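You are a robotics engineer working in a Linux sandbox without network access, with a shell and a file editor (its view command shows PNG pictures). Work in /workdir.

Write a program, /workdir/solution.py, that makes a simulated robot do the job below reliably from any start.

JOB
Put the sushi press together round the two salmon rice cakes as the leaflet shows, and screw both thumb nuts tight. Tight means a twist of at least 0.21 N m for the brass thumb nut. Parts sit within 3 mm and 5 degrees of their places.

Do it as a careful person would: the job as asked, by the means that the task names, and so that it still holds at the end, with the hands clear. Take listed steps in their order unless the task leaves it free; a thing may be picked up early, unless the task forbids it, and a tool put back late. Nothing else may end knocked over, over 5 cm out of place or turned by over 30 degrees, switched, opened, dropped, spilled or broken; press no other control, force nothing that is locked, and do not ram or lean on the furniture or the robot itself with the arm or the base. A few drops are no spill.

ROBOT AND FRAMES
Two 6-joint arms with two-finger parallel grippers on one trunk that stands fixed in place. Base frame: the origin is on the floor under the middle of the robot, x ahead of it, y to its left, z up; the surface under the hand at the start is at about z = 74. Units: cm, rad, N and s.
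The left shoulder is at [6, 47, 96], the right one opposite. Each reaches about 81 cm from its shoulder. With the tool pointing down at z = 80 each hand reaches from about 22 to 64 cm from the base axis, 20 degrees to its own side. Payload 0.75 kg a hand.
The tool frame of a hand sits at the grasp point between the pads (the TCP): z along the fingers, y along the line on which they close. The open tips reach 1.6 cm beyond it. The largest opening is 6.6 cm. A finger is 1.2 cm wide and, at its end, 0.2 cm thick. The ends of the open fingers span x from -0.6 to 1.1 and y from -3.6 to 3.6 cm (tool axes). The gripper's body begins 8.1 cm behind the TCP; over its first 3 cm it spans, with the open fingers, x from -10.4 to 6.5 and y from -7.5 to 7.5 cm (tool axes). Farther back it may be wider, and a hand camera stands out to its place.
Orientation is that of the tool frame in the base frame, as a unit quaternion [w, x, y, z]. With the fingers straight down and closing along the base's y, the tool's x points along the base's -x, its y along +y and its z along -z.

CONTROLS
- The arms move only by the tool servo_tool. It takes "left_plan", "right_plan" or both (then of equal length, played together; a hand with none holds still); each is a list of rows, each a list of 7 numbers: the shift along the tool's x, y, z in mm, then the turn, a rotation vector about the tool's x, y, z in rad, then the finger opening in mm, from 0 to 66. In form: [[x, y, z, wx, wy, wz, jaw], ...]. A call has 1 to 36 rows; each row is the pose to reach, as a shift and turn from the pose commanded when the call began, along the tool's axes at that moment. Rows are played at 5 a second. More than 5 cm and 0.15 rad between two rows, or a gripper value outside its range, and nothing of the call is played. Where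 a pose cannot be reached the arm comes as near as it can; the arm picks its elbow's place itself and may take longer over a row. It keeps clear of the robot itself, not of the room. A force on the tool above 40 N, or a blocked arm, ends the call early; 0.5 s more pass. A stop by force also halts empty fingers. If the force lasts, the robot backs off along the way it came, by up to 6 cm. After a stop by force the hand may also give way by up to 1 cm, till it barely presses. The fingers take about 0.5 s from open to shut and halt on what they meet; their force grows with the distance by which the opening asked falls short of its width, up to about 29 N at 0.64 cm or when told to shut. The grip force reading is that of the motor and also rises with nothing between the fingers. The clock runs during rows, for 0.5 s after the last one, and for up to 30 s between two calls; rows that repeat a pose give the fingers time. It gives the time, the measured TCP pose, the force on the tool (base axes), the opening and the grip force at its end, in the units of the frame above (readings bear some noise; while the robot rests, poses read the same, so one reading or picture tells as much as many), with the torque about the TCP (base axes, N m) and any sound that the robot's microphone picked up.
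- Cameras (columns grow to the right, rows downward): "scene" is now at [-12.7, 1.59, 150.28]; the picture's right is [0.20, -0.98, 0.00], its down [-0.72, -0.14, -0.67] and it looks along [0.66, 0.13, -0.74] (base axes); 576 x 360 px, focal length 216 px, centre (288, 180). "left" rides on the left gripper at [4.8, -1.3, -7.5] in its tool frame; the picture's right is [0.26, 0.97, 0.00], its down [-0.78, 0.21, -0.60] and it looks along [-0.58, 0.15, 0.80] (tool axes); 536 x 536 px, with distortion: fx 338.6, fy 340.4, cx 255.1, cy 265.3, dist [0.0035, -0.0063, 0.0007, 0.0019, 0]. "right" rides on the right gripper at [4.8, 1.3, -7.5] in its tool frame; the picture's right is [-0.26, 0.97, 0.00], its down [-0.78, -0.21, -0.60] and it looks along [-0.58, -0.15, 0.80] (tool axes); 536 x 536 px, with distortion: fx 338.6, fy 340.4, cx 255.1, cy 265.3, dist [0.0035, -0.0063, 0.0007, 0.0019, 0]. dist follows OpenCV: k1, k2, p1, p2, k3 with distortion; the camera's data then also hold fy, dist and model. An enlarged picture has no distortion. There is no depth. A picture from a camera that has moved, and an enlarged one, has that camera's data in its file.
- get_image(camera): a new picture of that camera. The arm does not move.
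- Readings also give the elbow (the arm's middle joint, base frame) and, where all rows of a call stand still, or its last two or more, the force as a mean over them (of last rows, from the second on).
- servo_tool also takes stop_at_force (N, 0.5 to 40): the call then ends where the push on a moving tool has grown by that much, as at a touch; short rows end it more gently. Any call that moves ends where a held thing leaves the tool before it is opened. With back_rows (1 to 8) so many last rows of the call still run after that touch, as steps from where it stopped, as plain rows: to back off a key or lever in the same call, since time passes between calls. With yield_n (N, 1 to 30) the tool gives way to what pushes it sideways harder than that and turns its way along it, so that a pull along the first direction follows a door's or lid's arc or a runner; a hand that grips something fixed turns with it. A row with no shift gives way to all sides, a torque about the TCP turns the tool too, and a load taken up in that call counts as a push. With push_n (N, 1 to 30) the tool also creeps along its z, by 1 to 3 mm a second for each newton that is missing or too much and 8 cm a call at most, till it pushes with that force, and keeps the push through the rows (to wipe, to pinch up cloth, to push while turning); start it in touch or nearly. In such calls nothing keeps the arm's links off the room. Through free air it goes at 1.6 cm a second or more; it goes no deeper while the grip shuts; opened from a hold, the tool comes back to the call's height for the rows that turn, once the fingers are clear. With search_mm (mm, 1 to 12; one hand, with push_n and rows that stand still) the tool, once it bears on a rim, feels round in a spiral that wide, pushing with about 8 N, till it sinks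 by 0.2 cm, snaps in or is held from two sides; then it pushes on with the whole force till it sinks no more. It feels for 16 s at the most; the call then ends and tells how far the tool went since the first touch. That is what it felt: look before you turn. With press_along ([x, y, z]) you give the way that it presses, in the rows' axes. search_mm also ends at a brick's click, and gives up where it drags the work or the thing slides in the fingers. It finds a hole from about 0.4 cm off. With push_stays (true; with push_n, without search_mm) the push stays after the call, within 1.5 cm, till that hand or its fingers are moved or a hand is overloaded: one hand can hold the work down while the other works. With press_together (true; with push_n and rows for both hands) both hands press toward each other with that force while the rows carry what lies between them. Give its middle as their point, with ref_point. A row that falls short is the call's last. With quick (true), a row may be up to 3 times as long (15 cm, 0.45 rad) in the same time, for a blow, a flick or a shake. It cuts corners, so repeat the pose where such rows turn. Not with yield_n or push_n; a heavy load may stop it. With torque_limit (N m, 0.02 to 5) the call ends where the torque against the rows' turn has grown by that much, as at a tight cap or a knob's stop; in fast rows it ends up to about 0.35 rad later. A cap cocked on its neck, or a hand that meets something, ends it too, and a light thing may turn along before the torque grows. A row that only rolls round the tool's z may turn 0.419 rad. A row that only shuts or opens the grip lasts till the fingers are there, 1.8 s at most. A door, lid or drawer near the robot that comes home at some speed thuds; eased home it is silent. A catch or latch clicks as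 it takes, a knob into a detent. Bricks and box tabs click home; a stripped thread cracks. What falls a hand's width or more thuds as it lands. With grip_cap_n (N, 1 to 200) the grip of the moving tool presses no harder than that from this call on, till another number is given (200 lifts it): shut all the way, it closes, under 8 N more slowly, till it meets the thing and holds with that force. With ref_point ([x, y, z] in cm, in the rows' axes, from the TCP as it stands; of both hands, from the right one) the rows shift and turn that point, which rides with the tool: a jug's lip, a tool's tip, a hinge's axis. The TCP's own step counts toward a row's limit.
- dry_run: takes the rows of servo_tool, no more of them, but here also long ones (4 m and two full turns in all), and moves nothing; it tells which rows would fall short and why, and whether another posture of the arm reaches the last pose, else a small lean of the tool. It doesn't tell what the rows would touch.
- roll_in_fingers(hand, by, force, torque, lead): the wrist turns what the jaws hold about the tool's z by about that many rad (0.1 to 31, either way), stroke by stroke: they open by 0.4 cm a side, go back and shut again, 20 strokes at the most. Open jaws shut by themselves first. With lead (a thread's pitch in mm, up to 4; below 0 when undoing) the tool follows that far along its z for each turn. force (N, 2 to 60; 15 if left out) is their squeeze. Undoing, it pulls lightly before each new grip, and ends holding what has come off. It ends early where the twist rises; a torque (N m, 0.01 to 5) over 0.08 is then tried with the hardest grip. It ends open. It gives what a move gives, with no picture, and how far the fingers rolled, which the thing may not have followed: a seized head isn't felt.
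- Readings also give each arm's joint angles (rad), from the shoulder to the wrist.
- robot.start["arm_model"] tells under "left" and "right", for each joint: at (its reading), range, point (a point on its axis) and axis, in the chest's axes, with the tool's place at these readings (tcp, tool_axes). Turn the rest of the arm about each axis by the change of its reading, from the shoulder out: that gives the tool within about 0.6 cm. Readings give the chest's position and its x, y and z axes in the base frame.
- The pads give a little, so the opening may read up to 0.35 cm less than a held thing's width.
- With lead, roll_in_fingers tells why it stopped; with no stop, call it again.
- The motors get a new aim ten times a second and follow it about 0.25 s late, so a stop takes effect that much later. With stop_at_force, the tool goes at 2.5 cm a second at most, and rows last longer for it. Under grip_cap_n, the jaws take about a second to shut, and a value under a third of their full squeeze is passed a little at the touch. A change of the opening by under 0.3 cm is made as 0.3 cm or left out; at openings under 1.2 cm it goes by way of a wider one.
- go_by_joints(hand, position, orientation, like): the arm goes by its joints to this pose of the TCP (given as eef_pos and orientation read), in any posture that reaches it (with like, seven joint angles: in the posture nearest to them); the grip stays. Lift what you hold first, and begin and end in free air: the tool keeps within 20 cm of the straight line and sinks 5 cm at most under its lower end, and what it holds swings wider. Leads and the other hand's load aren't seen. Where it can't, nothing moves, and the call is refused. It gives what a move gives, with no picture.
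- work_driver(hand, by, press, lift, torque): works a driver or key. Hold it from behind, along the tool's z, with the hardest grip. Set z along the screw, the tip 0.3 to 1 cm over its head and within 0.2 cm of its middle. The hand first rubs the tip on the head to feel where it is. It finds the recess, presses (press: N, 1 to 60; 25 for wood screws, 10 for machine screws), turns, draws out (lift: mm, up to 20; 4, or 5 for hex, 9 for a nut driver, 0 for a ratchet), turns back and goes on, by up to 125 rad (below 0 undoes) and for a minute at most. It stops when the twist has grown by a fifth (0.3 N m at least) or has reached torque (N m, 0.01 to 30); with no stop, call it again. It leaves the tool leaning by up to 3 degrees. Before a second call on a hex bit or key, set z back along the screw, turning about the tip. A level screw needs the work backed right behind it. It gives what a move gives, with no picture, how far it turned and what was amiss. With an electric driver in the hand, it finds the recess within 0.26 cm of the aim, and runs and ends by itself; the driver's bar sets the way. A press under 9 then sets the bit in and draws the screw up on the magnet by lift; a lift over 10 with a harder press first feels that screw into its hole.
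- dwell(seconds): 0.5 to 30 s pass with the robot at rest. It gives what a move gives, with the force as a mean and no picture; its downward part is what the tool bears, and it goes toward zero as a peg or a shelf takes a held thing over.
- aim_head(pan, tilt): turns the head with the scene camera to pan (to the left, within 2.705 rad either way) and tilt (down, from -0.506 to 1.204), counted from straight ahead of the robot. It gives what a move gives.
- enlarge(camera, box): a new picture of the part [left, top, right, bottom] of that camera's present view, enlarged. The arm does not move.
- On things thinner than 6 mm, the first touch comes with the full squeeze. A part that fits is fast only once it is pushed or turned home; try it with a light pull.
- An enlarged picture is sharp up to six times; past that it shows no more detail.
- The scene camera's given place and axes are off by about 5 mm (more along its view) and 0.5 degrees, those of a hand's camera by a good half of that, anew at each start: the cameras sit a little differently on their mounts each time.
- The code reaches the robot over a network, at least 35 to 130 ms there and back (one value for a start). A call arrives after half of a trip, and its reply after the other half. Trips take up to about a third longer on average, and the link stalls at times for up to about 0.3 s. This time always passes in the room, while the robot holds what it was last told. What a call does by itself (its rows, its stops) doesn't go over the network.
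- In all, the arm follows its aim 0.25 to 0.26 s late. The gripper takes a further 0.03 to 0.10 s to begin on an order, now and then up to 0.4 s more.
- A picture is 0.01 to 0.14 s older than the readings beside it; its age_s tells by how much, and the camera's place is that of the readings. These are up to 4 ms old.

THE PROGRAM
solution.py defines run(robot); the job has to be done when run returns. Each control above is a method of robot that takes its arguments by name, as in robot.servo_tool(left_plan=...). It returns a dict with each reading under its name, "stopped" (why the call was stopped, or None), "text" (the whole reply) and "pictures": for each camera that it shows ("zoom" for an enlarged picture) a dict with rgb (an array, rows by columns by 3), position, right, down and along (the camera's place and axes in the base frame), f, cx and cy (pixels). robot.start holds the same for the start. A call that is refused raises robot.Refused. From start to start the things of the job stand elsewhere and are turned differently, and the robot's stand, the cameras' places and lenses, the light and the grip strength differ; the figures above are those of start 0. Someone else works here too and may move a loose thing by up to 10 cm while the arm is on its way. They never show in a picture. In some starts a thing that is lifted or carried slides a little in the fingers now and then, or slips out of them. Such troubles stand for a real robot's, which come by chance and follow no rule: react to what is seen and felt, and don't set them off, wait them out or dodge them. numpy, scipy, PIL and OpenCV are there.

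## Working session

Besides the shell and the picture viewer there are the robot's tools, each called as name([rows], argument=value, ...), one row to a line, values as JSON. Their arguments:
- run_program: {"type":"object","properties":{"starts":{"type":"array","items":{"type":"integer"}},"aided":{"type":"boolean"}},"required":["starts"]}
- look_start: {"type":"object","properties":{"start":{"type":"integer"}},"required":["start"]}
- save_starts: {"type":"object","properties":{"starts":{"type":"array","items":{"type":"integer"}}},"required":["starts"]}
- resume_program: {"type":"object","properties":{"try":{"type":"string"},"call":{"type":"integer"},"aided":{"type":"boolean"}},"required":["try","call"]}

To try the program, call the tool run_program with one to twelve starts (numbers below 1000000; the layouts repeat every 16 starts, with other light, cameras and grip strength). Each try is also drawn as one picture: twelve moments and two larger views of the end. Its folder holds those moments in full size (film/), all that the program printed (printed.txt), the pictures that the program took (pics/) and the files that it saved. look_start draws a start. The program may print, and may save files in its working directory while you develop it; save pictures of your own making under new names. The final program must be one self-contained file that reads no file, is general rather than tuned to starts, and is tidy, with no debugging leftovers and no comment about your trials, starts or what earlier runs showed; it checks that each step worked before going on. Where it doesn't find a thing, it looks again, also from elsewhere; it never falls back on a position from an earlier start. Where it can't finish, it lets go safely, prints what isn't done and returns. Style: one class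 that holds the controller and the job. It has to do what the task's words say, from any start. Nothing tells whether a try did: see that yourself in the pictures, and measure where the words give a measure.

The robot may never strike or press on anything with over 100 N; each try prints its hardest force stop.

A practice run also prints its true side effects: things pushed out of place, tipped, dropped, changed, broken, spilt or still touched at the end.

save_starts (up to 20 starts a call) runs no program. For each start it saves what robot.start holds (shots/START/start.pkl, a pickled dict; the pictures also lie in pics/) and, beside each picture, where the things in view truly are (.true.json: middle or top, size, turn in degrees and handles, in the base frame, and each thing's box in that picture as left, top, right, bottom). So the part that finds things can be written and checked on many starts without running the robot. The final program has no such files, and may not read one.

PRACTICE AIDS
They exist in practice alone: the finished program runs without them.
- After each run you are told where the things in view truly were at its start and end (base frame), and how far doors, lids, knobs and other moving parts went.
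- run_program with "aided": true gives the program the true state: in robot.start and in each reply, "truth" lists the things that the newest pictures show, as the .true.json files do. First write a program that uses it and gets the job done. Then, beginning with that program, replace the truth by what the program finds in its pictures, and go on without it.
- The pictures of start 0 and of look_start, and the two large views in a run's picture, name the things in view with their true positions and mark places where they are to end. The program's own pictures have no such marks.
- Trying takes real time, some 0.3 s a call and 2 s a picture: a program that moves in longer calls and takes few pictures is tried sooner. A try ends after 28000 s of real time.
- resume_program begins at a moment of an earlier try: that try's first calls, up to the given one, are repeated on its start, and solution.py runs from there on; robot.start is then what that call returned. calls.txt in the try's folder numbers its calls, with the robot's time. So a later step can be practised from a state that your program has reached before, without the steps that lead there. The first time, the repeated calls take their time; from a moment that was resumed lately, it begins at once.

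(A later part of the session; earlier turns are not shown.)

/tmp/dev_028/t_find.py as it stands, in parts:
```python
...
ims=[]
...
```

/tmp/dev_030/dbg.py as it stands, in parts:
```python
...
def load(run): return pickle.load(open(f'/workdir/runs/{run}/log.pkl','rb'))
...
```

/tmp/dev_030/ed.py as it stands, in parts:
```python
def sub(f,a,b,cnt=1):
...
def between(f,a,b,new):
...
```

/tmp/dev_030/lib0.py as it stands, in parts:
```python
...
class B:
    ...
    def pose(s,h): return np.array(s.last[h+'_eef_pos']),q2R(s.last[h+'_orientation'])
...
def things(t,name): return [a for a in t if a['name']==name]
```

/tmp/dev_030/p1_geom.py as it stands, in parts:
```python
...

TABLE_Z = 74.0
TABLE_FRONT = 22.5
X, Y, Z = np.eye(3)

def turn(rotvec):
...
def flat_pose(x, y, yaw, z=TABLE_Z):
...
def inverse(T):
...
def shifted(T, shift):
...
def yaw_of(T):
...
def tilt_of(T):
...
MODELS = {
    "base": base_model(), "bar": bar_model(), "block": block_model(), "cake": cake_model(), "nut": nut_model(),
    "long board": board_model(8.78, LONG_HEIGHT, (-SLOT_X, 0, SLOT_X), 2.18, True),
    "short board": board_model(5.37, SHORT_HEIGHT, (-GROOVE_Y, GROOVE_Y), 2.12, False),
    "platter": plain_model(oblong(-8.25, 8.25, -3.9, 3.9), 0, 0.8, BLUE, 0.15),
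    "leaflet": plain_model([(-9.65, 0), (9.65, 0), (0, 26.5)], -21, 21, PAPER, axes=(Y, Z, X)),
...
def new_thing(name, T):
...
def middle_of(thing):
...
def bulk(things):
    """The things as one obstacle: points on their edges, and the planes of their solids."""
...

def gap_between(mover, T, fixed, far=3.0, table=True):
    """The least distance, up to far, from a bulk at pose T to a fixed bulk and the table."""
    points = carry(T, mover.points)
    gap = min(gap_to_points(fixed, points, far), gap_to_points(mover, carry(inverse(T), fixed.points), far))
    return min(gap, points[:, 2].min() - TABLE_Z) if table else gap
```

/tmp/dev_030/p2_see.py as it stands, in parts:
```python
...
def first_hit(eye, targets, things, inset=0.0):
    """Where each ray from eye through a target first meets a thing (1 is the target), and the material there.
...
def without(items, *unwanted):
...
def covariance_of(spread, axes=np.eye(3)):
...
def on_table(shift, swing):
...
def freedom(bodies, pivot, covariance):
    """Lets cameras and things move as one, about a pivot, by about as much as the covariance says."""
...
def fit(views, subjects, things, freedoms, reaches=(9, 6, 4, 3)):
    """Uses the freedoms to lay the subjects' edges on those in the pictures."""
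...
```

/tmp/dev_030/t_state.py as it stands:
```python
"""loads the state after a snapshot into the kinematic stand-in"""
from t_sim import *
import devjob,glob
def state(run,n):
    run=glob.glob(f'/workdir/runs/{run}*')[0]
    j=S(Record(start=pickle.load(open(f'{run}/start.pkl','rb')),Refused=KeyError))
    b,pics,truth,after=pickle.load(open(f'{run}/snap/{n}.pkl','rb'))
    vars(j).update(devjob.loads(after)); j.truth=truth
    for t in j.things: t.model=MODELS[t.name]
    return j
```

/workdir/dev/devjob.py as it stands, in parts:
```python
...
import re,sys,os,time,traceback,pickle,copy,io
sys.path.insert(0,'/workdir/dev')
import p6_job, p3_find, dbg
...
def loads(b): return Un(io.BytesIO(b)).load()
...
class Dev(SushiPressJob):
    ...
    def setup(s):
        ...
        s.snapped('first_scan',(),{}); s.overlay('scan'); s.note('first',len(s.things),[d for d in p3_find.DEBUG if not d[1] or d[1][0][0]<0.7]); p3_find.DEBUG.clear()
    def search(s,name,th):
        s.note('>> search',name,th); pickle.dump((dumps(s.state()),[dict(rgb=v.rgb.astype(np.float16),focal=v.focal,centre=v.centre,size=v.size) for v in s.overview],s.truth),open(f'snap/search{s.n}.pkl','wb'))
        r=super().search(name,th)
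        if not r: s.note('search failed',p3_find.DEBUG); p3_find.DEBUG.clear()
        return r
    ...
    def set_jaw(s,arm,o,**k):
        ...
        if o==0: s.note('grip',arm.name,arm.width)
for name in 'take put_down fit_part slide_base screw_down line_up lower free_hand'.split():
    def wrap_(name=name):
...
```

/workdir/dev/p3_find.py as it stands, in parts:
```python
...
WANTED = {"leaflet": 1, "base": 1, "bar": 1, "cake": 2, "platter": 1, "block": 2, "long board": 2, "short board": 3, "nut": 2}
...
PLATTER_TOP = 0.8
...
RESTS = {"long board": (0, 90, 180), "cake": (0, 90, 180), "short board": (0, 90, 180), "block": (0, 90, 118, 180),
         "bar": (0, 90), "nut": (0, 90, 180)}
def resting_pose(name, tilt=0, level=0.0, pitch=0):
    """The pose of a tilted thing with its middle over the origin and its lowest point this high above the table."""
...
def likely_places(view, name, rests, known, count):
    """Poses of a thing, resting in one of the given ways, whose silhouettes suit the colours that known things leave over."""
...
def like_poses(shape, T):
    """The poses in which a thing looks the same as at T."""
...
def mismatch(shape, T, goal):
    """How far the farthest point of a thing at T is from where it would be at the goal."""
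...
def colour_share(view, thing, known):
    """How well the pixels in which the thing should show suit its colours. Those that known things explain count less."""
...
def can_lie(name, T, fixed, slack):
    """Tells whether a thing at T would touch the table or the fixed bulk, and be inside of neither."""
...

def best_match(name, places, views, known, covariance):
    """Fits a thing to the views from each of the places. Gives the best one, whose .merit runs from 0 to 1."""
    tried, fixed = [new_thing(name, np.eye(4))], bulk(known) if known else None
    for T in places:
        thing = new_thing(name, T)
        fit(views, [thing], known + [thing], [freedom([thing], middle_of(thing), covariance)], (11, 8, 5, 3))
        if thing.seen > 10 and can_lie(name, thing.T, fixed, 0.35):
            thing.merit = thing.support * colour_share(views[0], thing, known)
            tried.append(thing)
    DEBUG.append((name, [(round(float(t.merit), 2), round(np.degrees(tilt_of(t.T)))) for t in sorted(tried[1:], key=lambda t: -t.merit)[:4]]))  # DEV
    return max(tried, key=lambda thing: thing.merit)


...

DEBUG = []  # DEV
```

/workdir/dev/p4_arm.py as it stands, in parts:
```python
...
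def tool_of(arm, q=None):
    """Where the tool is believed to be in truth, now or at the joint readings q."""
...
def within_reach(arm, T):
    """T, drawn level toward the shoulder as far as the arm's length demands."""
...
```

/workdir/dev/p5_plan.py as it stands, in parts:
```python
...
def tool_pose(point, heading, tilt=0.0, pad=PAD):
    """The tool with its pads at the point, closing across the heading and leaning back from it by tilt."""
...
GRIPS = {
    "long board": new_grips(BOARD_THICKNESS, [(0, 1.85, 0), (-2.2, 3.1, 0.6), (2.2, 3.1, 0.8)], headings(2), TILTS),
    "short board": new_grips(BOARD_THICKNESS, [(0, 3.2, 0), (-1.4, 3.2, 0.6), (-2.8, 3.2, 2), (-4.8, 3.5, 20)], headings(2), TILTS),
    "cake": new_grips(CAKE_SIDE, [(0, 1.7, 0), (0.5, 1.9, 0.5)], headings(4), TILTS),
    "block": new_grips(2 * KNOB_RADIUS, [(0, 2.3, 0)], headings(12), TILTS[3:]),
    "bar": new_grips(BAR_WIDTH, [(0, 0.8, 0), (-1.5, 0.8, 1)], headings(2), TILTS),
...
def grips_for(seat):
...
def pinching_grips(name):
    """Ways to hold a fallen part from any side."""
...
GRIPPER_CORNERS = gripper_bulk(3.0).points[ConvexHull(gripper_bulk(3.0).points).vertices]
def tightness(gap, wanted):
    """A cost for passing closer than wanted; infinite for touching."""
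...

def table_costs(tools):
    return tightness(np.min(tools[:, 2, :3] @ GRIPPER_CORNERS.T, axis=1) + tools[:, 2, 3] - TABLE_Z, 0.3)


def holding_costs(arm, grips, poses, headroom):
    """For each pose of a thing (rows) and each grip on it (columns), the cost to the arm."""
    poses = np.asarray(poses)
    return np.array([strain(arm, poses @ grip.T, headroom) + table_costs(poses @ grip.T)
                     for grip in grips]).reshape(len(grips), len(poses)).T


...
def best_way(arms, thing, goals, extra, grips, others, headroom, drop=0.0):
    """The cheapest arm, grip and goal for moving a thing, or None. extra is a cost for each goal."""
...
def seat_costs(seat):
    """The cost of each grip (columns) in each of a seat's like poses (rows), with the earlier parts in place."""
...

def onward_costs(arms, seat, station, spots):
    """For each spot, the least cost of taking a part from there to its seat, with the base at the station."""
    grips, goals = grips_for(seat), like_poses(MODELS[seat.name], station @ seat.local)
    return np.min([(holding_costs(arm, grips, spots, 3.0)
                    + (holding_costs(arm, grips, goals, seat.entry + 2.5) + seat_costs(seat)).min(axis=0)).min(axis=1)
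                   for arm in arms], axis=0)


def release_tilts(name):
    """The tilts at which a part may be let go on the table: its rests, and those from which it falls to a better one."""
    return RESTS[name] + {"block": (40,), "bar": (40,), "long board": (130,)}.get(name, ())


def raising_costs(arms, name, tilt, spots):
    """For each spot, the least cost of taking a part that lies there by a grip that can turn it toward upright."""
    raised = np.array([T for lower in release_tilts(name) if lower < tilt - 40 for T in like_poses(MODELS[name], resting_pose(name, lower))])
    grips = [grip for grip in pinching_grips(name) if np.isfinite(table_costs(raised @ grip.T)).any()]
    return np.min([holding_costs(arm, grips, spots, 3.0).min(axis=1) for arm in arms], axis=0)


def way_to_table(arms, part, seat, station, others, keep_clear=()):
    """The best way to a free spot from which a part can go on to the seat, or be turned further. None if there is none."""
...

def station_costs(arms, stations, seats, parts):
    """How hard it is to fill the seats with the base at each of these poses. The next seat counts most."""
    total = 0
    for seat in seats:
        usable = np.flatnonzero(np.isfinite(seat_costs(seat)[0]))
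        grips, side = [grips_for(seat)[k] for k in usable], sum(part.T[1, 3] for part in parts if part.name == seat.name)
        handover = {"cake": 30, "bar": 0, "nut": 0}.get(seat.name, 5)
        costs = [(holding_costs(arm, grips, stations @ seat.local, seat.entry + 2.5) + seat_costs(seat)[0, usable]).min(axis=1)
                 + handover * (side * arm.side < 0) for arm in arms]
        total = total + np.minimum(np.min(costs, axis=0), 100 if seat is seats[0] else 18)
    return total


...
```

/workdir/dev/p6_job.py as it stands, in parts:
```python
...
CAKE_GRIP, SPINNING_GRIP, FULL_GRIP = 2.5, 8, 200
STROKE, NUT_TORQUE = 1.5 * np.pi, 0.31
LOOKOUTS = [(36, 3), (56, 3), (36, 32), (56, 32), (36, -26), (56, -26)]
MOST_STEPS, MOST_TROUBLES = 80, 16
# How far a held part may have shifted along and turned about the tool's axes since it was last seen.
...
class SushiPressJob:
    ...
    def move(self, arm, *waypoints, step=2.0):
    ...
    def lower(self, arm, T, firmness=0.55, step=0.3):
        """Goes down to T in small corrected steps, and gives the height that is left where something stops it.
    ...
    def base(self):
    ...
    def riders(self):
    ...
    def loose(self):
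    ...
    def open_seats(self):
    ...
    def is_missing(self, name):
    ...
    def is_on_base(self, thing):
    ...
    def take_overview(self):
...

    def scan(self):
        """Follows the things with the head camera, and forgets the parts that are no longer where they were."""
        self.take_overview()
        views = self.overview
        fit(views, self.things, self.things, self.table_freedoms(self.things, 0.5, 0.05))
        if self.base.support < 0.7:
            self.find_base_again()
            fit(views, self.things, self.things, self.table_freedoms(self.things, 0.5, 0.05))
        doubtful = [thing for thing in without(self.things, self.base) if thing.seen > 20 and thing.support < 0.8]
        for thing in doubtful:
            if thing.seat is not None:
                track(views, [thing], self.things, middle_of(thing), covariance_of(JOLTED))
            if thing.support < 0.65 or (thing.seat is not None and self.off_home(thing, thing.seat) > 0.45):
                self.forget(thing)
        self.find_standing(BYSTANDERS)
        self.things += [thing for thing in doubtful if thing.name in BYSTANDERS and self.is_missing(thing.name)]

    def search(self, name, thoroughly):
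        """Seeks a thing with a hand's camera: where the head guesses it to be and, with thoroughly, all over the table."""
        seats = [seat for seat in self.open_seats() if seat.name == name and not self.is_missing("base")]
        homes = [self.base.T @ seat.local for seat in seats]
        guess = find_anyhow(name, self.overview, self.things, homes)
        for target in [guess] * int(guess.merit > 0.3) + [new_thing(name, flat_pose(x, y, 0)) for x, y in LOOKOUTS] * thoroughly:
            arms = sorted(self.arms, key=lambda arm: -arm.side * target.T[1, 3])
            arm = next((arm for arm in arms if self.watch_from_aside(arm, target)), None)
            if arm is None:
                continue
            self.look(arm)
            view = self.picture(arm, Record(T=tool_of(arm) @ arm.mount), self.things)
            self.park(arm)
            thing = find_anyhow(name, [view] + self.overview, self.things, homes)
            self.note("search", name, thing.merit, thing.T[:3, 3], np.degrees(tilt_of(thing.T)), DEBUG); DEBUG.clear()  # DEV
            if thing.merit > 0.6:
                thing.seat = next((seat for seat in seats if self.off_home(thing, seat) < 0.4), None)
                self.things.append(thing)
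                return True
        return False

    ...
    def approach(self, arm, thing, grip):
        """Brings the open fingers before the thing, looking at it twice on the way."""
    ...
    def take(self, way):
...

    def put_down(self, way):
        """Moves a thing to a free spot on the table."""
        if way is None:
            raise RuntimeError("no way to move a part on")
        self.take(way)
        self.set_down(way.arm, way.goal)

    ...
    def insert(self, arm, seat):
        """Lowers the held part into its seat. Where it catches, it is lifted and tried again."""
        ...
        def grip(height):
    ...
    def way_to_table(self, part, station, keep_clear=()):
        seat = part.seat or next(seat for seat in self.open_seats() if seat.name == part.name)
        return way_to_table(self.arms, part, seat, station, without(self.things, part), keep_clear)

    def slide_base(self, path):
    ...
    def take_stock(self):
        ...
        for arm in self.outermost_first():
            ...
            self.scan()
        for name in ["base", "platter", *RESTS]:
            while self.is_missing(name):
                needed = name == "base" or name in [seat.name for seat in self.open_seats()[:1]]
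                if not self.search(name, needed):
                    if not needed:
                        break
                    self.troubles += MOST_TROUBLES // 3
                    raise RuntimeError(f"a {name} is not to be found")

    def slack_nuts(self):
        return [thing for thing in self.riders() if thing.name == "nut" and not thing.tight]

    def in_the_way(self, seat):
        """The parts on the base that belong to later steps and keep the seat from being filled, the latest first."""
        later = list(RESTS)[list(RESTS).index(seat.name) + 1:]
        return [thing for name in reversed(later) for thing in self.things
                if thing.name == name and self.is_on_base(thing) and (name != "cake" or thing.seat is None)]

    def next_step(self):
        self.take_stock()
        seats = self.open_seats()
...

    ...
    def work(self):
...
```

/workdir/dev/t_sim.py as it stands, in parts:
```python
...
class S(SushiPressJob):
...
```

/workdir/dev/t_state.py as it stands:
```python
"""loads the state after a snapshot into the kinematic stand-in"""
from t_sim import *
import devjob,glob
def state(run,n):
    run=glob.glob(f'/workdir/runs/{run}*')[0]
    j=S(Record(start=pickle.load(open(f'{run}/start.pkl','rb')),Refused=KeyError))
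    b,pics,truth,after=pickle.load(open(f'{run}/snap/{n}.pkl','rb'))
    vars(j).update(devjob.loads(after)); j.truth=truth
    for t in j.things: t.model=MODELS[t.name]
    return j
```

```bash
cd /workdir/dev; rm -rf /tmp/dev_031; mkdir /tmp/dev_031; cp p*.py devjob.py /tmp/dev_031/; cat > /tmp/e1.py <<'EOF'
import sys; sys.path.insert(0,'/workdir/dev')
from ed import *
# A: trunk
sub('p1_geom.py','''TABLE_Z = 74.0
TABLE_FRONT = 22.5
''','''TABLE_Z, TABLE_FRONT = 74.0, 22.5
TRUNK_TOP, TRUNK_FRONT = 90.0, 18.0
''')
sub('p1_geom.py','''def gap_between(mover, T, fixed, far=3.0, table=True):
    """The least distance, up to far, from a bulk at pose T to a fixed bulk and the table."""''','''def gap_to_room(x, z):
    """The least distance (along the last axis) of points from the table and from the robot's trunk."""
    return np.minimum(z - TABLE_Z, np.maximum(x - TRUNK_FRONT, z - TRUNK_TOP)).min(axis=-1)


def gap_between(mover, T, fixed, far=3.0, room=True):
    """The least distance, up to far, from a bulk at pose T to a fixed bulk and, with room, to the table and the trunk."""''')
sub('p1_geom.py','''    return min(gap, points[:, 2].min() - TABLE_Z) if table else gap''','''    return min(gap, gap_to_room(points[:, 0], points[:, 2])) if room else gap''')
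sub('p5_plan.py','''def table_costs(tools):
    return tightness(np.min(tools[:, 2, :3] @ GRIPPER_CORNERS.T, axis=1) + tools[:, 2, 3] - TABLE_Z, 0.3)
''','''def room_costs(tools):
    return tightness(gap_to_room(*(tools[:, axis, :3] @ GRIPPER_CORNERS.T + tools[:, axis, 3:] for axis in (0, 2))), 0.3)
''')
sub('p5_plan.py','+ table_costs(poses @ grip.T)','+ room_costs(poses @ grip.T)')
sub('p5_plan.py','''    raised = np.array([T for lower in release_tilts(name) if lower < tilt - 40 for T in like_poses(MODELS[name], resting_pose(name, lower))])
    grips = [grip for grip in pinching_grips(name) if np.isfinite(table_costs(raised @ grip.T)).any()]''','''    raised = np.array([shifted(T, X * 60) for lower in release_tilts(name) if lower < tilt - 40
                       for T in like_poses(MODELS[name], resting_pose(name, lower))])
    grips = [grip for grip in pinching_grips(name) if np.isfinite(room_costs(raised @ grip.T)).any()]''')
# B: onward costs with a new grip on the way
between('p5_plan.py','def onward_costs(','def release_tilts(','''def onward_costs(arms, seat, station, spots):
    """For each spot, the least cost of taking a part from there to its seat, at once or by way of a nearer spot."""
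    grips, goals, costs = grips_for(seat), like_poses(MODELS[seat.name], station @ seat.local), []
    for arm in arms:
        seating = (holding_costs(arm, grips, goals, seat.entry + 2.5) + seat_costs(seat)).min(axis=0)
        costs += [(holding_costs(arm, grips, spots, 3.0) + seating).min(axis=1),
                  holding_costs(arm, GRIPS[seat.name], spots, 3.0).min(axis=1) + seating.min() + 12]
    return np.min(costs, axis=0)


''')
# D: homes
between('p3_find.py','def best_match(','DEBUG = []','''def best_match(name, places, views, known, covariance, trusted=False):
    """Fits a thing to the views from each of the places. Gives the best one, whose .merit runs from 0 to 1."""
    tried, fixed = [new_thing(name, np.eye(4))], bulk(known) if known else None
    for T in places:
        thing = new_thing(name, T)
        fit(views, [thing], known + [thing], [freedom([thing], middle_of(thing), covariance)], (11, 8, 5, 3))
        if thing.seen > 10 and (can_lie(name, thing.T, fixed, 0.35) or (trusted and mismatch(thing.model, thing.T, T) < 0.9)):
            thing.merit = thing.support * colour_share(views[0], thing, known)
            tried.append(thing)
    DEBUG.append((name, [(round(float(t.merit), 2), round(np.degrees(tilt_of(t.T)))) for t in sorted(tried[1:], key=lambda t: -t.merit)[:4]]))  # DEV
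    return max(tried, key=lambda thing: thing.merit)


def find(name, rests, views, known):
    """The likeliest thing of this kind besides the known ones. The first view is searched, and all are used for fitting."""
    return best_match(name, likely_places(views[0], name, rests, known, 4 * len(rests)), views, known, on_table(1.0, 0.2))


def find_anyhow(name, views, known, hints):
    """Like find, for a part that may be at one of the hinted poses, or lie in any way on the table or on other things."""
    rests = [resting_pose(name, tilt) for tilt in RESTS.get(name, [0])] + [resting_pose(name, 0, PLATTER_TOP)] * (name == "cake")
    anyhow = covariance_of([0.7, 0.7, 0.4, 0.15, 0.15, 0.2])
    best = max(find(name, rests, views, known), best_match(name, hints, views, known, anyhow / 4, trusted=True),
               key=lambda thing: thing.merit)
    if best.merit > 0.75 or name not in RESTS:
        return best
    rests = [resting_pose(name, *way) for way in product(range(0, max(RESTS[name]) + 1, 30), (0.4, 2.2, 4.0, 5.5, 6.7, 9.1, 11.2),
                                                         (-20, 0, 20) if name.endswith("board") else [0])]
    askew = best_match(name, likely_places(views[0], name, rests, known, 30), views, known, anyhow)
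    return askew if askew.merit > best.merit + 0.05 else best


''')
sub('p6_job.py','''        for target in [guess] * int(guess.merit > 0.3) + [new_thing(name, flat_pose(x, y, 0)) for x, y in LOOKOUTS] * thoroughly:
''','''        guesses = [guess] if guess.merit > 0.3 else []
        for target in guesses + [new_thing(name, flat_pose(x, y, 0)) for x, y in LOOKOUTS] * thoroughly:
''')
sub('p6_job.py','''            thing = find_anyhow(name, [view] + self.overview, self.things, homes)
''','''            thing = find_anyhow(name, [view] + self.overview, self.things, homes + [guess.T for guess in guesses])
''')
# C: riders
sub('p6_job.py','''        doubtful = [thing for thing in without(self.things, self.base) if thing.seen > 20 and thing.support < 0.8]
''','''        doubtful = [thing for thing in without(self.things, self.base, *self.safe_riders()) if thing.seen > 20 and thing.support < 0.8]
''')
sub('p6_job.py','''    def scan(self):
''','''    def safe_riders(self):
        """The seated parts that cannot have gone: later parts box them in, or a lost part may merely be hiding them."""
        steps = list(RESTS)
        latest = max((steps.index(thing.name) for thing in self.riders()), default=0)
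        return [thing for thing in self.riders() if thing.tight or latest > max(steps.index(thing.name), steps.index("cake"))
                or (thing.name != "long board" and any(map(self.is_missing, steps)))]

    def scan(self):
''')
# E: take_stock
between('p6_job.py','''        for name in ["base", "platter", *RESTS]:
''','    def slack_nuts(','''        for name in ["base", "platter", *RESTS]:
            while self.is_missing(name) and self.search(name, thoroughly=False):
                pass
        for name in ["base"] + [seat.name for seat in self.open_seats()[:1]]:
            if self.is_missing(name) and not self.search(name, thoroughly=True) and name not in [t.name for t in self.loose()]:
                self.troubles += MOST_TROUBLES // 3
                raise RuntimeError(f"a {name} is not to be found")

''')
# G
between('p6_job.py','''        later = list(RESTS)[list''','    def next_step(','''        later = list(RESTS)[list(RESTS).index(seat.name) + 1:]
        cakes = [thing for thing in self.riders() if thing.name == "cake"]
        parts = without(self.things, *cakes) if len(cakes) < WANTED["cake"] else self.things
        return [thing for name in reversed(later) for thing in parts if thing.name == name and self.is_on_base(thing)]

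''')
sub('devjob.py','''    def search(s,name,th):
        s.note''','''    def search(s,name,thoroughly):
        th=thoroughly; s.note''')
EOF
python3 /tmp/e1.py; grep -n "table_costs\|table=" p*.py t_*.py; cat py; grep -n "is_on_base" p6_job.py
```

```text
#!/bin/bash
OMP_NUM_THREADS=1 PYTHONPATH=/workdir/dev:$PYTHONPATH exec python3 "$@"
229:    def is_on_base(self, thing):
617:        parts = list(filter(self.is_on_base, parts)) or parts
663:        return [thing for name in reversed(later) for thing in parts if thing.name == name and self.is_on_base(thing)]
```

```bash
cd /workdir/dev; cat > /tmp/e2.py <<'EOF'
import sys; sys.path.insert(0,'/workdir/dev')
from ed import *
sub('p5_plan.py','def station_costs(','''def way_to_drag(arms, part, others):
    """The best way to draw a part into the open with the shut fingertips, or None. Its grip is 1 cm above the part."""
    body, fixed, middle, ends = bulk([part]), bulk(others), middle_of(part), []
    above = middle + Z * (11 - 10 * min(first_hit(middle + 10 * Z, middle[None], [part])[0][0], 1))
    grips = [Record(T=inverse(part.T) @ tool_pose(above, heading, tilt, (TIP_X, 0, TIP_Z)), width=0.0, cost=50 + 2 * tilt)
             for heading in headings(12) for tilt in np.arange(0, 1.05, 0.2)]
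    for shift in (distance * turn(Z * heading) @ X for distance in (4, 7) for heading in headings(16)):
        gaps = [gap_between(body, pose(shift * share), fixed, 3.5, False) for share in np.linspace(0, 1, 8)]
        if min(gaps) > min(gaps[0], 0.3) - 0.15 and body.points[:, 0].min() + shift[0] > TABLE_FRONT + 2:
            ends.append((shifted(part.T, shift), -4 * gaps[-1]))
    return best_way(arms, part, *zip(*ends), grips, others, 3.0) if ends and part.name != "cake" else None


def station_costs(''')
sub('p6_job.py','''    def put_down(self, way):
        """Moves a thing to a free spot on the table."""
        if way is None:
            raise RuntimeError("no way to move a part on")
        self.take(way)
''','''    def drag(self, way):
        """Draws a part that cannot be gripped into the open, with the shut fingertips pressed on top of it."""
        arm, part = way.arm, way.thing
        arm.tried.append(part.T @ way.grip.T)
        shift = way.goal[:3, 3] - part.T[:3, 3]
        self.approach(arm, part, way.grip.T)
        self.set_jaw(arm, 0, grip_cap_n=SPINNING_GRIP)
        self.move(arm, part.T @ way.grip.T, step=1.0)
        self.lower(arm, shifted(part.T @ way.grip.T, -Z * 1.6))
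        pressing = shifted(tool_of(arm), -Z * DRAG_PRESS)
        self.move(arm, pressing, shifted(pressing, shift), step=0.5)
        self.move(arm, within_reach(arm, shifted(tool_of(arm), Z * 4)), step=1.0)
        part.T = shifted(part.T, shift)

    def put_down(self, way):
        """Moves a thing to a free spot on the table."""
        if way is None:
            raise RuntimeError("no way to move a part on")
        if way.grip.width == 0:
            return self.drag(way)
        self.take(way)
''')
sub('p6_job.py','''        return way_to_table(self.arms, part, seat, station, without(self.things, part), keep_clear)
''','''        others = without(self.things, part)
        return way_to_table(self.arms, part, seat, station, others, keep_clear) or way_to_drag(self.arms, part, others)
''')
sub('p6_job.py','''STROKE, NUT_TORQUE = 1.5 * np.pi, 0.31
''','''STROKE, NUT_TORQUE = 1.5 * np.pi, 0.31
DRAG_PRESS = 0.7
''')
sub('devjob.py',"'take put_down fit_part","'drag take put_down fit_part")
EOF
python3 /tmp/e2.py; cat nt.sh res.sh; ./nt.sh 031_start32 | tail -30 | cut -c1-220
```

```text
#!/bin/bash
# nt.sh RUNDIRPREFIX [pattern]: notes without moves
cat /workdir/runs/$1*/notes.txt | grep -v "${2:-   mv\|>> lower\|>> take\|>> line_up\|^  }" | sed 's/ t=[0-9]* w=[0-9]*//; s/np.float64//g; s/  */ /g; s/\([0-9]\.[0-9][0-9]\)[0-9][0-9]*/\1/g' | cut -c1-190
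#!/bin/bash
# res.sh RUN N : solution.py resumes from snapshot N of RUN;  res.sh : plain dev run
if [ -z "$1" ]; then printf "import sys; sys.path.insert(0,'/workdir/dev')\nfrom devjob import run\n" > /workdir/solution.py
else printf "import sys; sys.path.insert(0,'/workdir/dev')\nimport devjob\ndef run(robot): devjob.resume('$1',$2)(robot)\n" > /workdir/solution.py; fi
[725] way bar None
[725] relay None
[725] >> put_down 
[725] TROUBLE no way to move a part on ['fill', 'put_down']
[725] >> free_hand right
[726] >> free_hand left
[731] scan 14 ca0.00 ca0.00 [('leaflet', [(0.22, 0), (0.22, 0), (0.2, 0), (0.11, 0)])]
[731] way bar None
[731] relay None
[731] >> put_down 
[731] TROUBLE no way to move a part on ['fill', 'put_down']
[731] >> free_hand right
[732] >> free_hand left
[737] scan 14 ca0.00 ca0.00 [('leaflet', [(0.23, 0), (0.22, 0), (0.19, 0), (0.13, 0)])]
[737] way bar None
[737] relay None
[737] >> put_down 
[737] TROUBLE no way to move a part on ['fill', 'put_down']
[737] >> free_hand right
[738] >> free_hand left
[743] scan 14 ca0.00 ca0.00 [('leaflet', [(0.22, 0), (0.22, 0), (0.21, 0), (0.13, 0)])]
[743] way bar None
[743] relay None
[743] >> put_down 
[743] TROUBLE no way to move a part on ['fill', 'put_down']
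[743] >> free_hand right
[744] >> free_hand left
[745] >> free_hand right
[746] >> free_hand left
[747] end
```

```bash
cd /workdir/dev; (./py t_sim.py 0 1 2 3 4 5 6 7 > /tmp/s1.txt 2>&1 &) ; ./py t_sim.py 8 9 10 11 12 13 14 15 > /tmp/s2.txt 2>&1; sleep 20; cat /tmp/s1.txt /tmp/s2.txt | cut -c1-700
```

```text
 0 [bar l c=1.7 0->0 w3.0+1.8 tool 6->6] SLIDE [32.  1.] lon l 0.6+1.8; lon l 0.7+1.8; cak r 1.6+1.8; cak r 1.0+1.8; sho l 0.5+1.8; sho l 2.2+1.8; sho l 0.7+1.8; blo r 0.7+1.8; blo r 0.9+1.8; bar l 0.1+1.8; [nut r c=1.5 0->0 w2.9+1.8 tool 23->23] nut r 0.0+1.8; [nut r c=3.6 0->0 w2.9+1.8 tool 29->29] nut l 1.8+1.8; The press is together, and both nuts are tight.
rows 2491 jump 0.15 time 35.5

 1 [bar l c=1.6 0->0 w3.0+1.8 tool 6->6] SLIDE [34.  6.] lon l 0.0+1.8; lon l 0.1+1.8; cak r 4.7+1.8; cak r 2.0+1.8; sho l 0.2+1.8; sho l 1.2+1.8; sho l 0.4+1.8; blo r 1.5+1.8; blo r 0.7+1.8; bar l 0.0+1.8; [nut r c=3.4 0->0 w2.9+1.8 tool 29->29] nut r 0.2+1.8; [nut r c=8.5 0->0 w2.9+1.8 tool 34->34] nut l 1.7+1.8; The press is together, and both nuts are tight.
rows 2436 jump 0.18 time 28.4

 2 [bar l c=2.0 0->0 w3.0+1.8 tool 11->11] SLIDE [32.  4.] lon l 0.2+1.8; lon l 0.3+1.8; cak r 3.7+1.8; cak r 1.3+1.8; sho l 0.9+1.8; sho l 1.0+1.8; sho l 2.8+1.8; blo r 1.1+1.8; blo r 0.2+1.8; bar l 0.0+1.8; [nut r c=0.6 0->0 w2.9+1.8 tool 17->17] nut r 0.0+1.8; [nut r c=3.8 0->0 w2.9+1.8 tool 29->29] nut l 1.8+1.8; The press is together, and both nuts are tight.
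rows 2481 jump 0.18 time 28.8

 3 [bar l c=2.2 0->0 w3.0+1.8 tool 11->11] SLIDE [32.  2.] lon l 0.2+1.8; lon l 0.7+1.8; cak r 2.3+1.8; cak r 1.1+1.8; sho l 0.3+1.8; sho l 1.7+1.8; sho l 2.3+1.8; blo r 0.9+1.8; blo r 0.1+1.8; bar l 0.1+1.8; [nut r c=1.3 0->0 w2.9+1.8 tool 23->23] nut r 0.1+1.8; [nut r c=3.7 0->0 w2.9+1.8 tool 29->29] nut l 1.8+1.8; The press is together, and both nuts are tight.
rows 2485 jump 0.16 time 30.5

 4 [bar l c=1.4 0->0 w3.0+1.8 tool 0->0] SLIDE [32.  1.] lon l 0.3+1.8; lon l 0.2+1.8; cak r 1.6+1.8; cak r 1.0+1.8; sho l 0.5+1.8; sho l 2.3+1.8; sho l 1.8+1.8; blo r 0.6+1.8; blo r 0.9+1.8; bar l 0.1+1.8; [nut r c=1.8 0->0 w2.9+1.8 tool 23->23] nut r 0.0+1.8; [nut r c=4.2 0->0 w2.9+1.8 tool 34->34] nut l 0.3+1.8; The press is together, and both nuts are tight.
rows 2485 jump 0.15 time 30.3

 5 [bar l c=1.4 0->0 w3.0+1.8 tool 0->0] SLIDE [32.  1.] lon l 0.8+1.8; lon l 0.5+1.8; cak r 1.6+1.8; cak r 1.0+1.8; sho l 0.9+1.8; sho l 2.7+1.8; sho l 2.7+1.8; blo r 0.6+1.8; blo r 1.0+1.8; bar l 0.2+1.8; [nut r c=1.8 0->0 w2.9+1.8 tool 29->29] nut r 0.1+1.8; [nut r c=4.2 0->0 w2.9+1.8 tool 34->34] nut l 0.3+1.8; The press is together, and both nuts are tight.
rows 2495 jump 0.17 time 30.7

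 6 [bar l c=1.4 0->0 w3.0+1.8 tool 6->6] SLIDE [32.  6.] lon l 0.1+1.8; lon l 0.2+1.8; cak r 7.8+1.8; cak r 2.0+1.8; sho l 0.7+1.8; sho l 1.1+1.8; sho l 1.4+1.8; blo r 1.4+1.8; blo r 0.4+1.8; bar l 0.0+1.8; [nut r c=0.5 0->0 w2.9+1.8 tool 17->17] nut r 0.1+1.8; [nut r c=3.6 0->0 w2.9+1.8 tool 29->29] nut l 1.8+1.8; The press is together, and both nuts are tight.
rows 2457 jump 0.19 time 28.9

 7 [bar l c=1.6 0->0 w3.0+1.8 tool 6->6] SLIDE [32.  4.] lon l 0.3+1.8; lon l 0.6+1.8; cak r 3.9+1.8; cak r 1.4+1.8; sho l 0.2+1.8; sho l 1.6+1.8; sho l 5.1+1.8; blo r 1.1+1.8; blo r 0.4+1.8; bar l 0.0+1.8; [nut r c=1.3 0->0 w2.9+1.8 tool 23->23] nut r 0.1+1.8; [nut r c=3.9 0->0 w2.9+1.8 tool 34->34] nut l 0.3+1.8; The press is together, and both nuts are tight.
rows 2490 jump 0.18 time 28.9

 8 [bar l c=2.0 0->0 w3.0+1.8 tool 11->11] SLIDE [42.  7.] lon l 0.1+1.8; lon l 0.4+1.8; cak l 2.8+1.8; cak r 5.0+1.8; SLIDE [32. 14.] sho l 0.6+1.8; sho l 0.9+1.8; sho l 1.5+1.8; blo r 5.8+1.8; blo r 2.5+1.8; bar l 0.0+1.8; [nut r c=3.3 0->0 w2.9+1.8 tool 34->34] nut l 0.3+1.8; [nut r c=5.2 0->0 w2.9+1.8 tool 40->40] nut l 0.3+1.8; The press is together, and both nuts are tight.
rows 2645 jump 0.14 time 35.1

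 9 [bar l c=1.5 0->0 w3.0+1.8 tool 6->6] SLIDE [32.  1.] lon l 0.3+1.8; lon l 0.2+1.8; cak r 1.6+1.8; cak r 1.0+1.8; sho l 0.3+1.8; sho l 2.4+1.8; sho l 3.1+1.8; blo r 0.6+1.8; blo r 0.1+1.8; bar l 0.1+1.8; [nut r c=1.9 0->0 w2.9+1.8 tool 29->29] nut r 0.1+1.8; [nut r c=5.1 0->0 w2.9+1.8 tool 34->34] nut l 0.3+1.8; The press is together, and both nuts are tight.
rows 2459 jump 0.18 time 28.8

 10 [bar l c=1.4 0->0 w3.0+1.8 tool 0->0] SLIDE [32.  4.] lon l 0.4+1.8; lon l 0.6+1.8; cak r 4.3+1.8; cak r 1.3+1.8; sho l 0.3+1.8; sho l 1.0+1.8; sho l 1.9+1.8; blo r 1.2+1.8; blo r 0.2+1.8; bar l 0.0+1.8; [nut r c=2.7 0->0 w2.9+1.8 tool 29->29] nut r 0.1+1.8; [nut r c=5.9 0->0 w2.9+1.8 tool 40->40] nut l 0.3+1.8; The press is together, and both nuts are tight.
rows 2451 jump 0.16 time 28.4

 11 [bar l c=1.6 0->0 w3.0+1.8 tool 6->6] SLIDE [32.  1.] lon l 0.2+1.8; lon l 0.8+1.8; cak r 1.6+1.8; cak r 1.0+1.8; sho l 0.4+1.8; sho l 2.2+1.8; sho l 1.0+1.8; blo r 0.6+1.8; blo r 0.4+1.8; bar l 0.1+1.8; [nut r c=2.3 0->0 w2.9+1.8 tool 29->29] nut r 0.1+1.8; [nut r c=5.2 0->0 w2.9+1.8 tool 34->34] nut l 0.3+1.8; The press is together, and both nuts are tight.
rows 2501 jump 0.19 time 30.2

 12 [bar l c=1.6 0->0 w3.0+1.8 tool 6->6] SLIDE [32.  5.] lon l 0.3+1.8; lon l 0.4+1.8; cak r 5.2+1.8; cak r 1.6+1.8; sho l 0.5+1.8; sho l 0.9+1.8; sho l 1.8+1.8; blo r 1.2+1.8; blo r 0.4+1.8; bar l 0.0+1.8; [nut r c=1.1 0->0 w2.9+1.8 tool 23->23] nut r 0.1+1.8; [nut r c=4.8 0->0 w2.9+1.8 tool 34->34] nut l 0.3+1.8; The press is together, and both nuts are tight.
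rows 2487 jump 0.18 time 28.3

 13 [bar l c=1.5 0->0 w3.0+1.8 tool 0->0] SLIDE [32.  1.] lon l 0.2+1.8; lon l 0.1+1.8; cak r 1.7+1.8; cak r 1.0+1.8; sho l 0.3+1.8; sho l 2.2+1.8; sho l 0.9+1.8; blo r 0.6+1.8; blo r 0.3+1.8; bar l 0.1+1.8; [nut r c=0.9 0->0 w2.9+1.8 tool 23->23] nut r 0.1+1.8; [nut r c=4.1 0->0 w2.9+1.8 tool 34->34] nut l 0.3+1.8; The press is together, and both nuts are tight.
rows 2469 jump 0.15 time 30.3

 14 [bar r c=2.0 0->0 w3.0+1.8 tool 11->11] SLIDE [32. -0.] lon l 0.4+1.8; lon l 0.5+1.8; cak r 1.1+1.8; cak r 1.0+1.8; sho l 0.4+1.8; sho l 2.8+1.8; sho l 1.0+1.8; blo r 0.5+1.8; blo r 0.4+1.8; bar r 0.2+1.8; [nut r c=1.0 0->0 w2.9+1.8 tool 23->23] nut r 0.1+1.8; [nut r c=3.7 0->0 w2.9+1.8 tool 29->29] nut l 1.8+1.8; The press is together, and both nuts are tight.
rows 2466 jump 0.15 time 30.7

 15 [bar r c=2.4 0->0 w3.0+1.8 tool 17->17] SLIDE [32.  1.] lon l 0.4+1.8; lon l 0.7+1.8; cak r 1.6+1.8; cak r 1.0+1.8; sho l 0.3+1.8; sho l 2.2+1.8; sho l 3.2+1.8; blo r 0.6+1.8; blo r 0.7+1.8; bar r 0.2+1.8; [nut r c=1.0 0->0 w2.9+1.8 tool 23->23] nut r 0.1+1.8; [nut r c=3.8 0->0 w2.9+1.8 tool 34->34] nut l 0.3+1.8; The press is together, and both nuts are tight.
rows 2490 jump 0.16 time 30.9
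```

```bash
cd /workdir/dev; cat > /tmp/t1.py <<'EOF'
from t_state import *
for run,n in (('031_start38',612),('031_start32',731),('031_start34',None)):
    if n is None: continue
    j=state(run,n); print('\n',run,j.base.T[:2,3],[(t.name,t.T[:2,3]) for t in j.loose()])
    S.drag=lambda s,w:(print('DRAG',w.arm.name,w.cost,w.goal[:3,3]-w.thing.T[:3,3],np.degrees(np.arccos(-(w.thing.T@w.grip.T)[2,2]))),setattr(s,'expect',0),SushiPressJob.drag(s,w))
    j.search=lambda *a,**k:False
    j.work()
EOF
./py /tmp/t1.py 2>&1 | cut -c1-900; ./nt.sh 031_start32 | grep -n "first\|leaflet" | head -5 | cut -c1-250
```

```text
 031_start38 [35.81  7.76] [('platter', array([ 34.14, -17.82])), ('nut', array([ 61.77, -25.6 ])), ('nut', array([ 61.94, -18.48])), ('leaflet', array([79.98, -5.37]))]
[nut r c=14.8 0->0 w2.9+1.8 tool 29->29] [nut l c=3.5 0->0 w2.9+1.8 tool 29->29] nut l 0.1+1.8; [nut r c=2.4 0->0 w2.9+1.8 tool 17->17] nut r 1.9+1.8; The press is together, and both nuts are tight.

 031_start32 [32.24  0.72] [('platter', array([ 44.09, -24.3 ])), ('nut', array([ 61.94, -18.39])), ('nut', array([ 64.74, -25.36])), ('bar', array([40.35,  3.64]))]
[bar l c=36.5 73->73 w0.0+1.8 tool 11->11] DRAG left 36.46003772507107 [4.95 4.95 0.  ] 11.459155902616466
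[bar l c=7.7 73->40 w1.6+1.8 tool 17->-50] bar l 0.2+1.8; [nut r c=3.2 0->0 w2.9+1.8 tool 29->29] nut l 1.4+1.8; [nut r c=1.4 0->0 w2.9+1.8 tool 23->23] nut r 0.0+1.8; The press is together, and both nuts are tight.
3:[10] first 14 [('leaflet', [(0.25, 0), (0.23, 0), (0.23, 0), (0.19, 0)])]
13:[26] scan 13 [('leaflet', [(0.24, 0), (0.23, 0), (0.21, 0), (0.13, 0)])]
24:[68] scan 14 bl0.84 [('leaflet', [(0.22, 0), (0.21, 0), (0.2, 0), (0.12, 0)])]
33:[99] scan 14 [('leaflet', [(0.23, 0), (0.23, 0), (0.21, 0), (0.21, 0)])]
50:[126] scan 13 ba0.75 [('leaflet', [(0.27, 0), (0.26, 0), (0.22, 0), (0.21, 0)])]
```

```bash
cd /workdir; for r in runs/02[89]_* runs/03[01]_*; do [ -f $r/notes.txt ] && echo -n "$(basename $r) $(grep -m1 ' first ' $r/notes.txt | sed 's/np.float64//g' | cut -d']' -f2 | cut -c1-60); "; done; ls runs/031_start32/ov | head -3; grep -o '"leaflet[^}]*}' runs/031_start32/*.json 2>/dev/null | head -2; ls runs/031_start32
```

```text
028_start0  first 15 [('leaflet', [(0.66, 0), (0.66, 0), (0.66, 0), (0.; 028_start1  first 15 [('leaflet', [(0.66, 0), (0.66, 0), (0.66, 0), (0.; 028_start10  first 15 [('leaflet', [(0.62, 0), (0.62, 0), (0.62, 0), (0.; 028_start11  first 15 [('leaflet', [(0.66, 0), (0.66, 0), (0.66, 0), (0.; 028_start12  first 15 [('leaflet', [(0.65, 0), (0.65, 0), (0.65, 0), (0.; 028_start13  first 15 [('leaflet', [(0.64, 0), (0.64, 0), (0.63, 0), (0.; 028_start14  first 15 [('leaflet', [(0.63, 0), (0.62, 0), (0.62, 0), (0.; 028_start15  first 15 [('leaflet', [(0.64, 0), (0.63, 0), (0.63, 0), (0.; 028_start2  first 15 [('leaflet', [(0.66, 0), (0.66, 0), (0.66, 0), (0.; 028_start3  first 15 [('leaflet', [(0.65, 0), (0.65, 0), (0.65, 0), (0.; 028_start4  first 15 [('leaflet', [(0.58, 0), (0.57, 0), (0.57, 0), (0.; 028_start8  first 15 [('leaflet',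 [(0.58, 0), (0.58, 0), (0.58, 0), (0.; 029_start32  first 13 [('leaflet', [(0.26, 0), (0.24, 0), (0.24, 0), (0.; 029_start33  first 14 [('leaflet', [(0.69, 0), (0.68, 0), (0.53, 0), (0.; 029_start34  first 13 [('leaflet', [(0.39, 0), (0.24, 0), (0.21, 0), (0.; 029_start35  first 13 [('leaflet', [(0.24, 0), (0.23, 0), (0.23, 0), (0.; 029_start36  first 13 [('leaflet', [(0.26, 0), (0.25, 0), (0.22, 0), (0.; 029_start37  first 13 [('leaflet', [(0.26, 0), (0.26, 0), (0.25, 0), (0.; 029_start38  first 14 [('leaflet', [(0.66, 0), (0.26, 0), (0.25, 0), (0.; 029_start39  first 13 [('leaflet', [(0.25, 0), (0.24, 0), (0.23, 0), (0.; 029_start40  first 14 [('platter', [; 029_start41  first 13 [('leaflet', [; 029_start42  first 14 [('leaflet', [(0.65, 0), (0.65, 0), (0.16, 0), (0.; 029_start43  first 14 [('leaflet', [(0.66, 0), (0.66, 0), (0.66, 0), (0.; 031_start32  first 14 [('leaflet', [(0.25, 0), (0.23, 0), (0.23, 0), (0.; 031_start33  first 15 [('leaflet', [(0.69, 0), (0.69, 0), (0.27, 0), (0.; 031_start34  first 14 [('leaflet', [(0.39, 0), (0.38, 0), (0.21, 0), (0.; 031_start35  first 14 [('leaflet', [(0.25, 0), (0.24, 0), (0.24, 0), (0.; 031_start36  first 14 [('leaflet', [(0.25, 0), (0.25, 0), (0.23, 0), (0.; 031_start37  first 14 [('leaflet', [(0.26, 0), (0.24, 0), (0.24, 0), (0.; 031_start38  first 14 [('leaflet', [(0.23, 0), (0.23, 0), (0.23, 0), (0.; 031_start39  first 14 [('leaflet', [(0.25, 0), (0.24, 0), (0.23, 0), (0.; 031_start40  first 15 [; 031_start41  first 14 [('leaflet', [(0.08, 0); 031_start42  first 15 [('leaflet', [(0.65, 0), (0.65, 0), (0.15, 0), (0.; 031_start43  first 15 [('leaflet', [(0.66, 0), (0.66, 0), (0.66, 0), (0.; 0010_scan.jpg
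0012_look.jpg
0014_look.jpg
calls.txt
film
film.png
notes.txt
ov
pics
printed.txt
snap
solution.py
start.pkl
steps.pkl
```

View /workdir/runs/031_start32/ov/0010_scan.jpg

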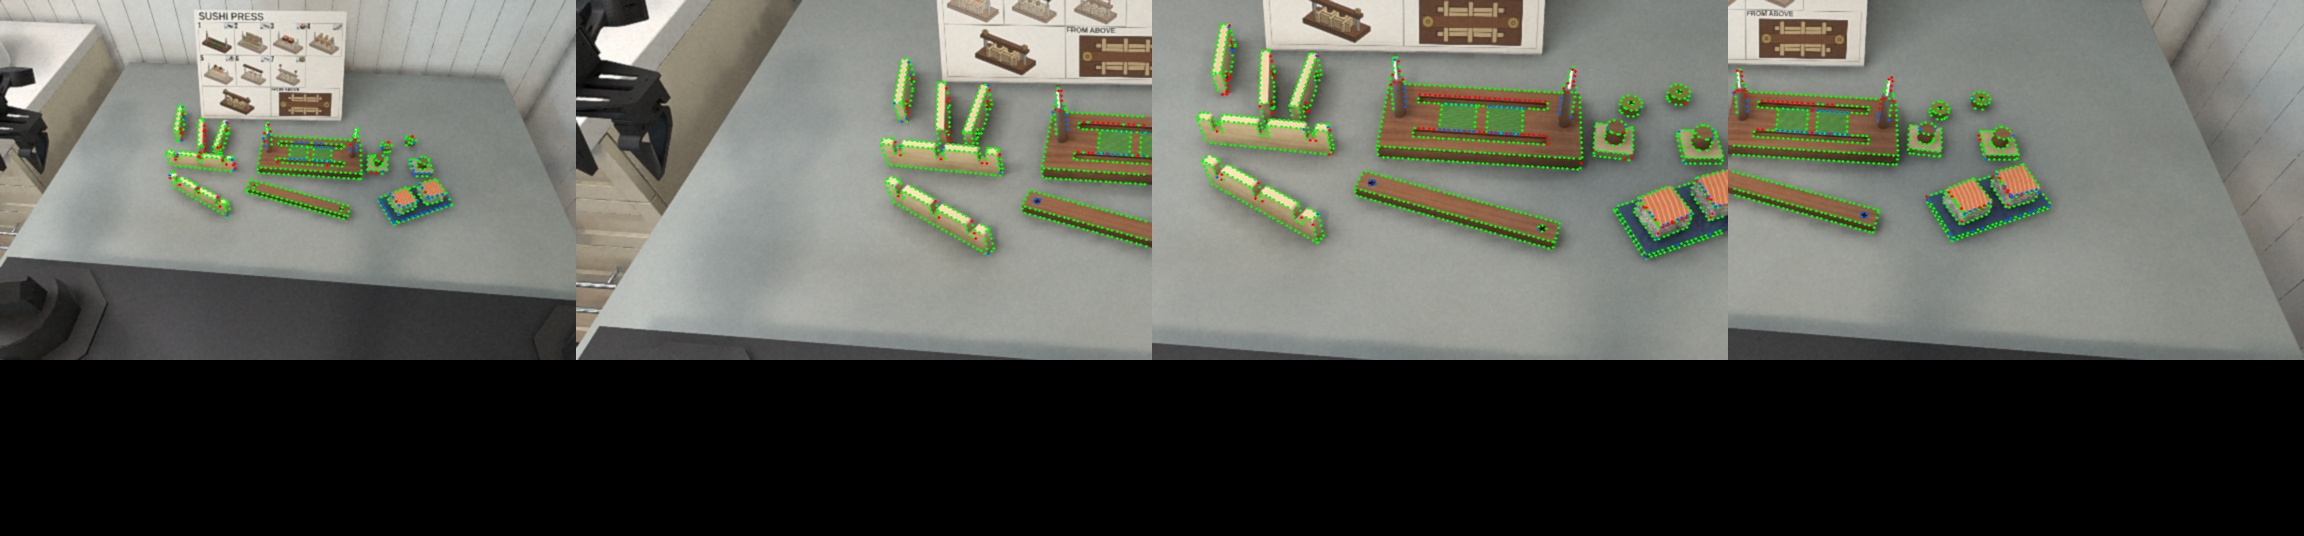

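```bash
cd /workdir/dev; cat t_find.py; cat > /tmp/t2.py <<'EOF'
import devjob,sys,glob,pickle
from devjob import *
def overview(run):
    b,pics,truth,after=pickle.load(open(f'/workdir/runs/{run}/snap/10.pkl','rb')); st,name,a,k=loads(b)
    j=Dev.__new__(Dev); j.f=io.StringIO(); j.setup(); vars(j).update(st); j.feed=pics; j.n=10; j.out='/tmp/ov'
    j.robot=Record(start=pickle.load(open(f'/workdir/runs/{run}/start.pkl','rb'))); j.take_overview(); j.truth=j.robot.start.get('truth')
    return j
if __name__=='__main__':
  for run in sys.argv[1:]:
    j=overview(run); t=[t for t in j.truth if 'leaf' in t['name']][0]
    ps=likely_places(j.overview[0],'leaflet',[resting_pose('leaflet')],[],4)
    print(run,t['centre'],t['yaw'],[(T[:2,3].round(0),round(np.degrees(yaw_of(T)))) for T in ps])
    th=find('leaflet',[resting_pose('leaflet')],j.overview,[]); print('   ',th.merit,th.support,th.T[:2,3],np.degrees(yaw_of(th.T)))
EOF
./py /tmp/t2.py 028_start0 028_start4 031_start32 031_start34 031_start36 031_start41 031_start43
```

```text
"""find_anyhow on recorded scans: each kind removed once (should be found), and not removed (false merit).  t_find.py RUN step"""
from devjob import *
import glob
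Dev.overlay=lambda s,t:None
r=sys.argv[1]
ns=[int(f.split('/')[-1][:4]) for f in sorted(glob.glob(f'/workdir/runs/{r}/ov/*_scan.jpg'))]
for n in ns[int(sys.argv[3])::int(sys.argv[2])]:
    j=replay(r,n,True); out=[]; t0=time.time()
    for name in RESTS:
        mine=[t for t in j.things if t.name==name and t.seen>20]
        homes=[j.base.T@s.local for s in j.open_seats() if s.name==name]
        f=find_anyhow(name,j.overview,j.things,homes).merit if not j.is_missing(name) else -1
        s=f'{name[:2]} f{f:.2f}'
        for t in mine[-1:]:
            g=find_anyhow(name,j.overview,without(j.things,t),homes+([j.base.T@t.seat.local] if t.seat else []))
            e=mismatch(t.model,g.T,t.T); s+=f' {"S" if t.seat else "L"}{g.merit:.2f}'+(f'!{e:.1f}/{np.degrees(tilt_of(g.T)):.0f}' if e>0.6 else '')
        out.append(s)
    print(n,' | '.join(out),f'{time.time()-t0:.0f}s',flush=True)Traceback (most recent call last):
  File "/tmp/t2.py", line 10, in <module>
    j=overview(run); t=[t for t in j.truth if 'leaf' in t['name']][0]
                       ~~~~~~~~~~~~~~~~~~~~~~~~~~~~~~~~~~~~~~~~~~~^^^
IndexError: list index out of range
```

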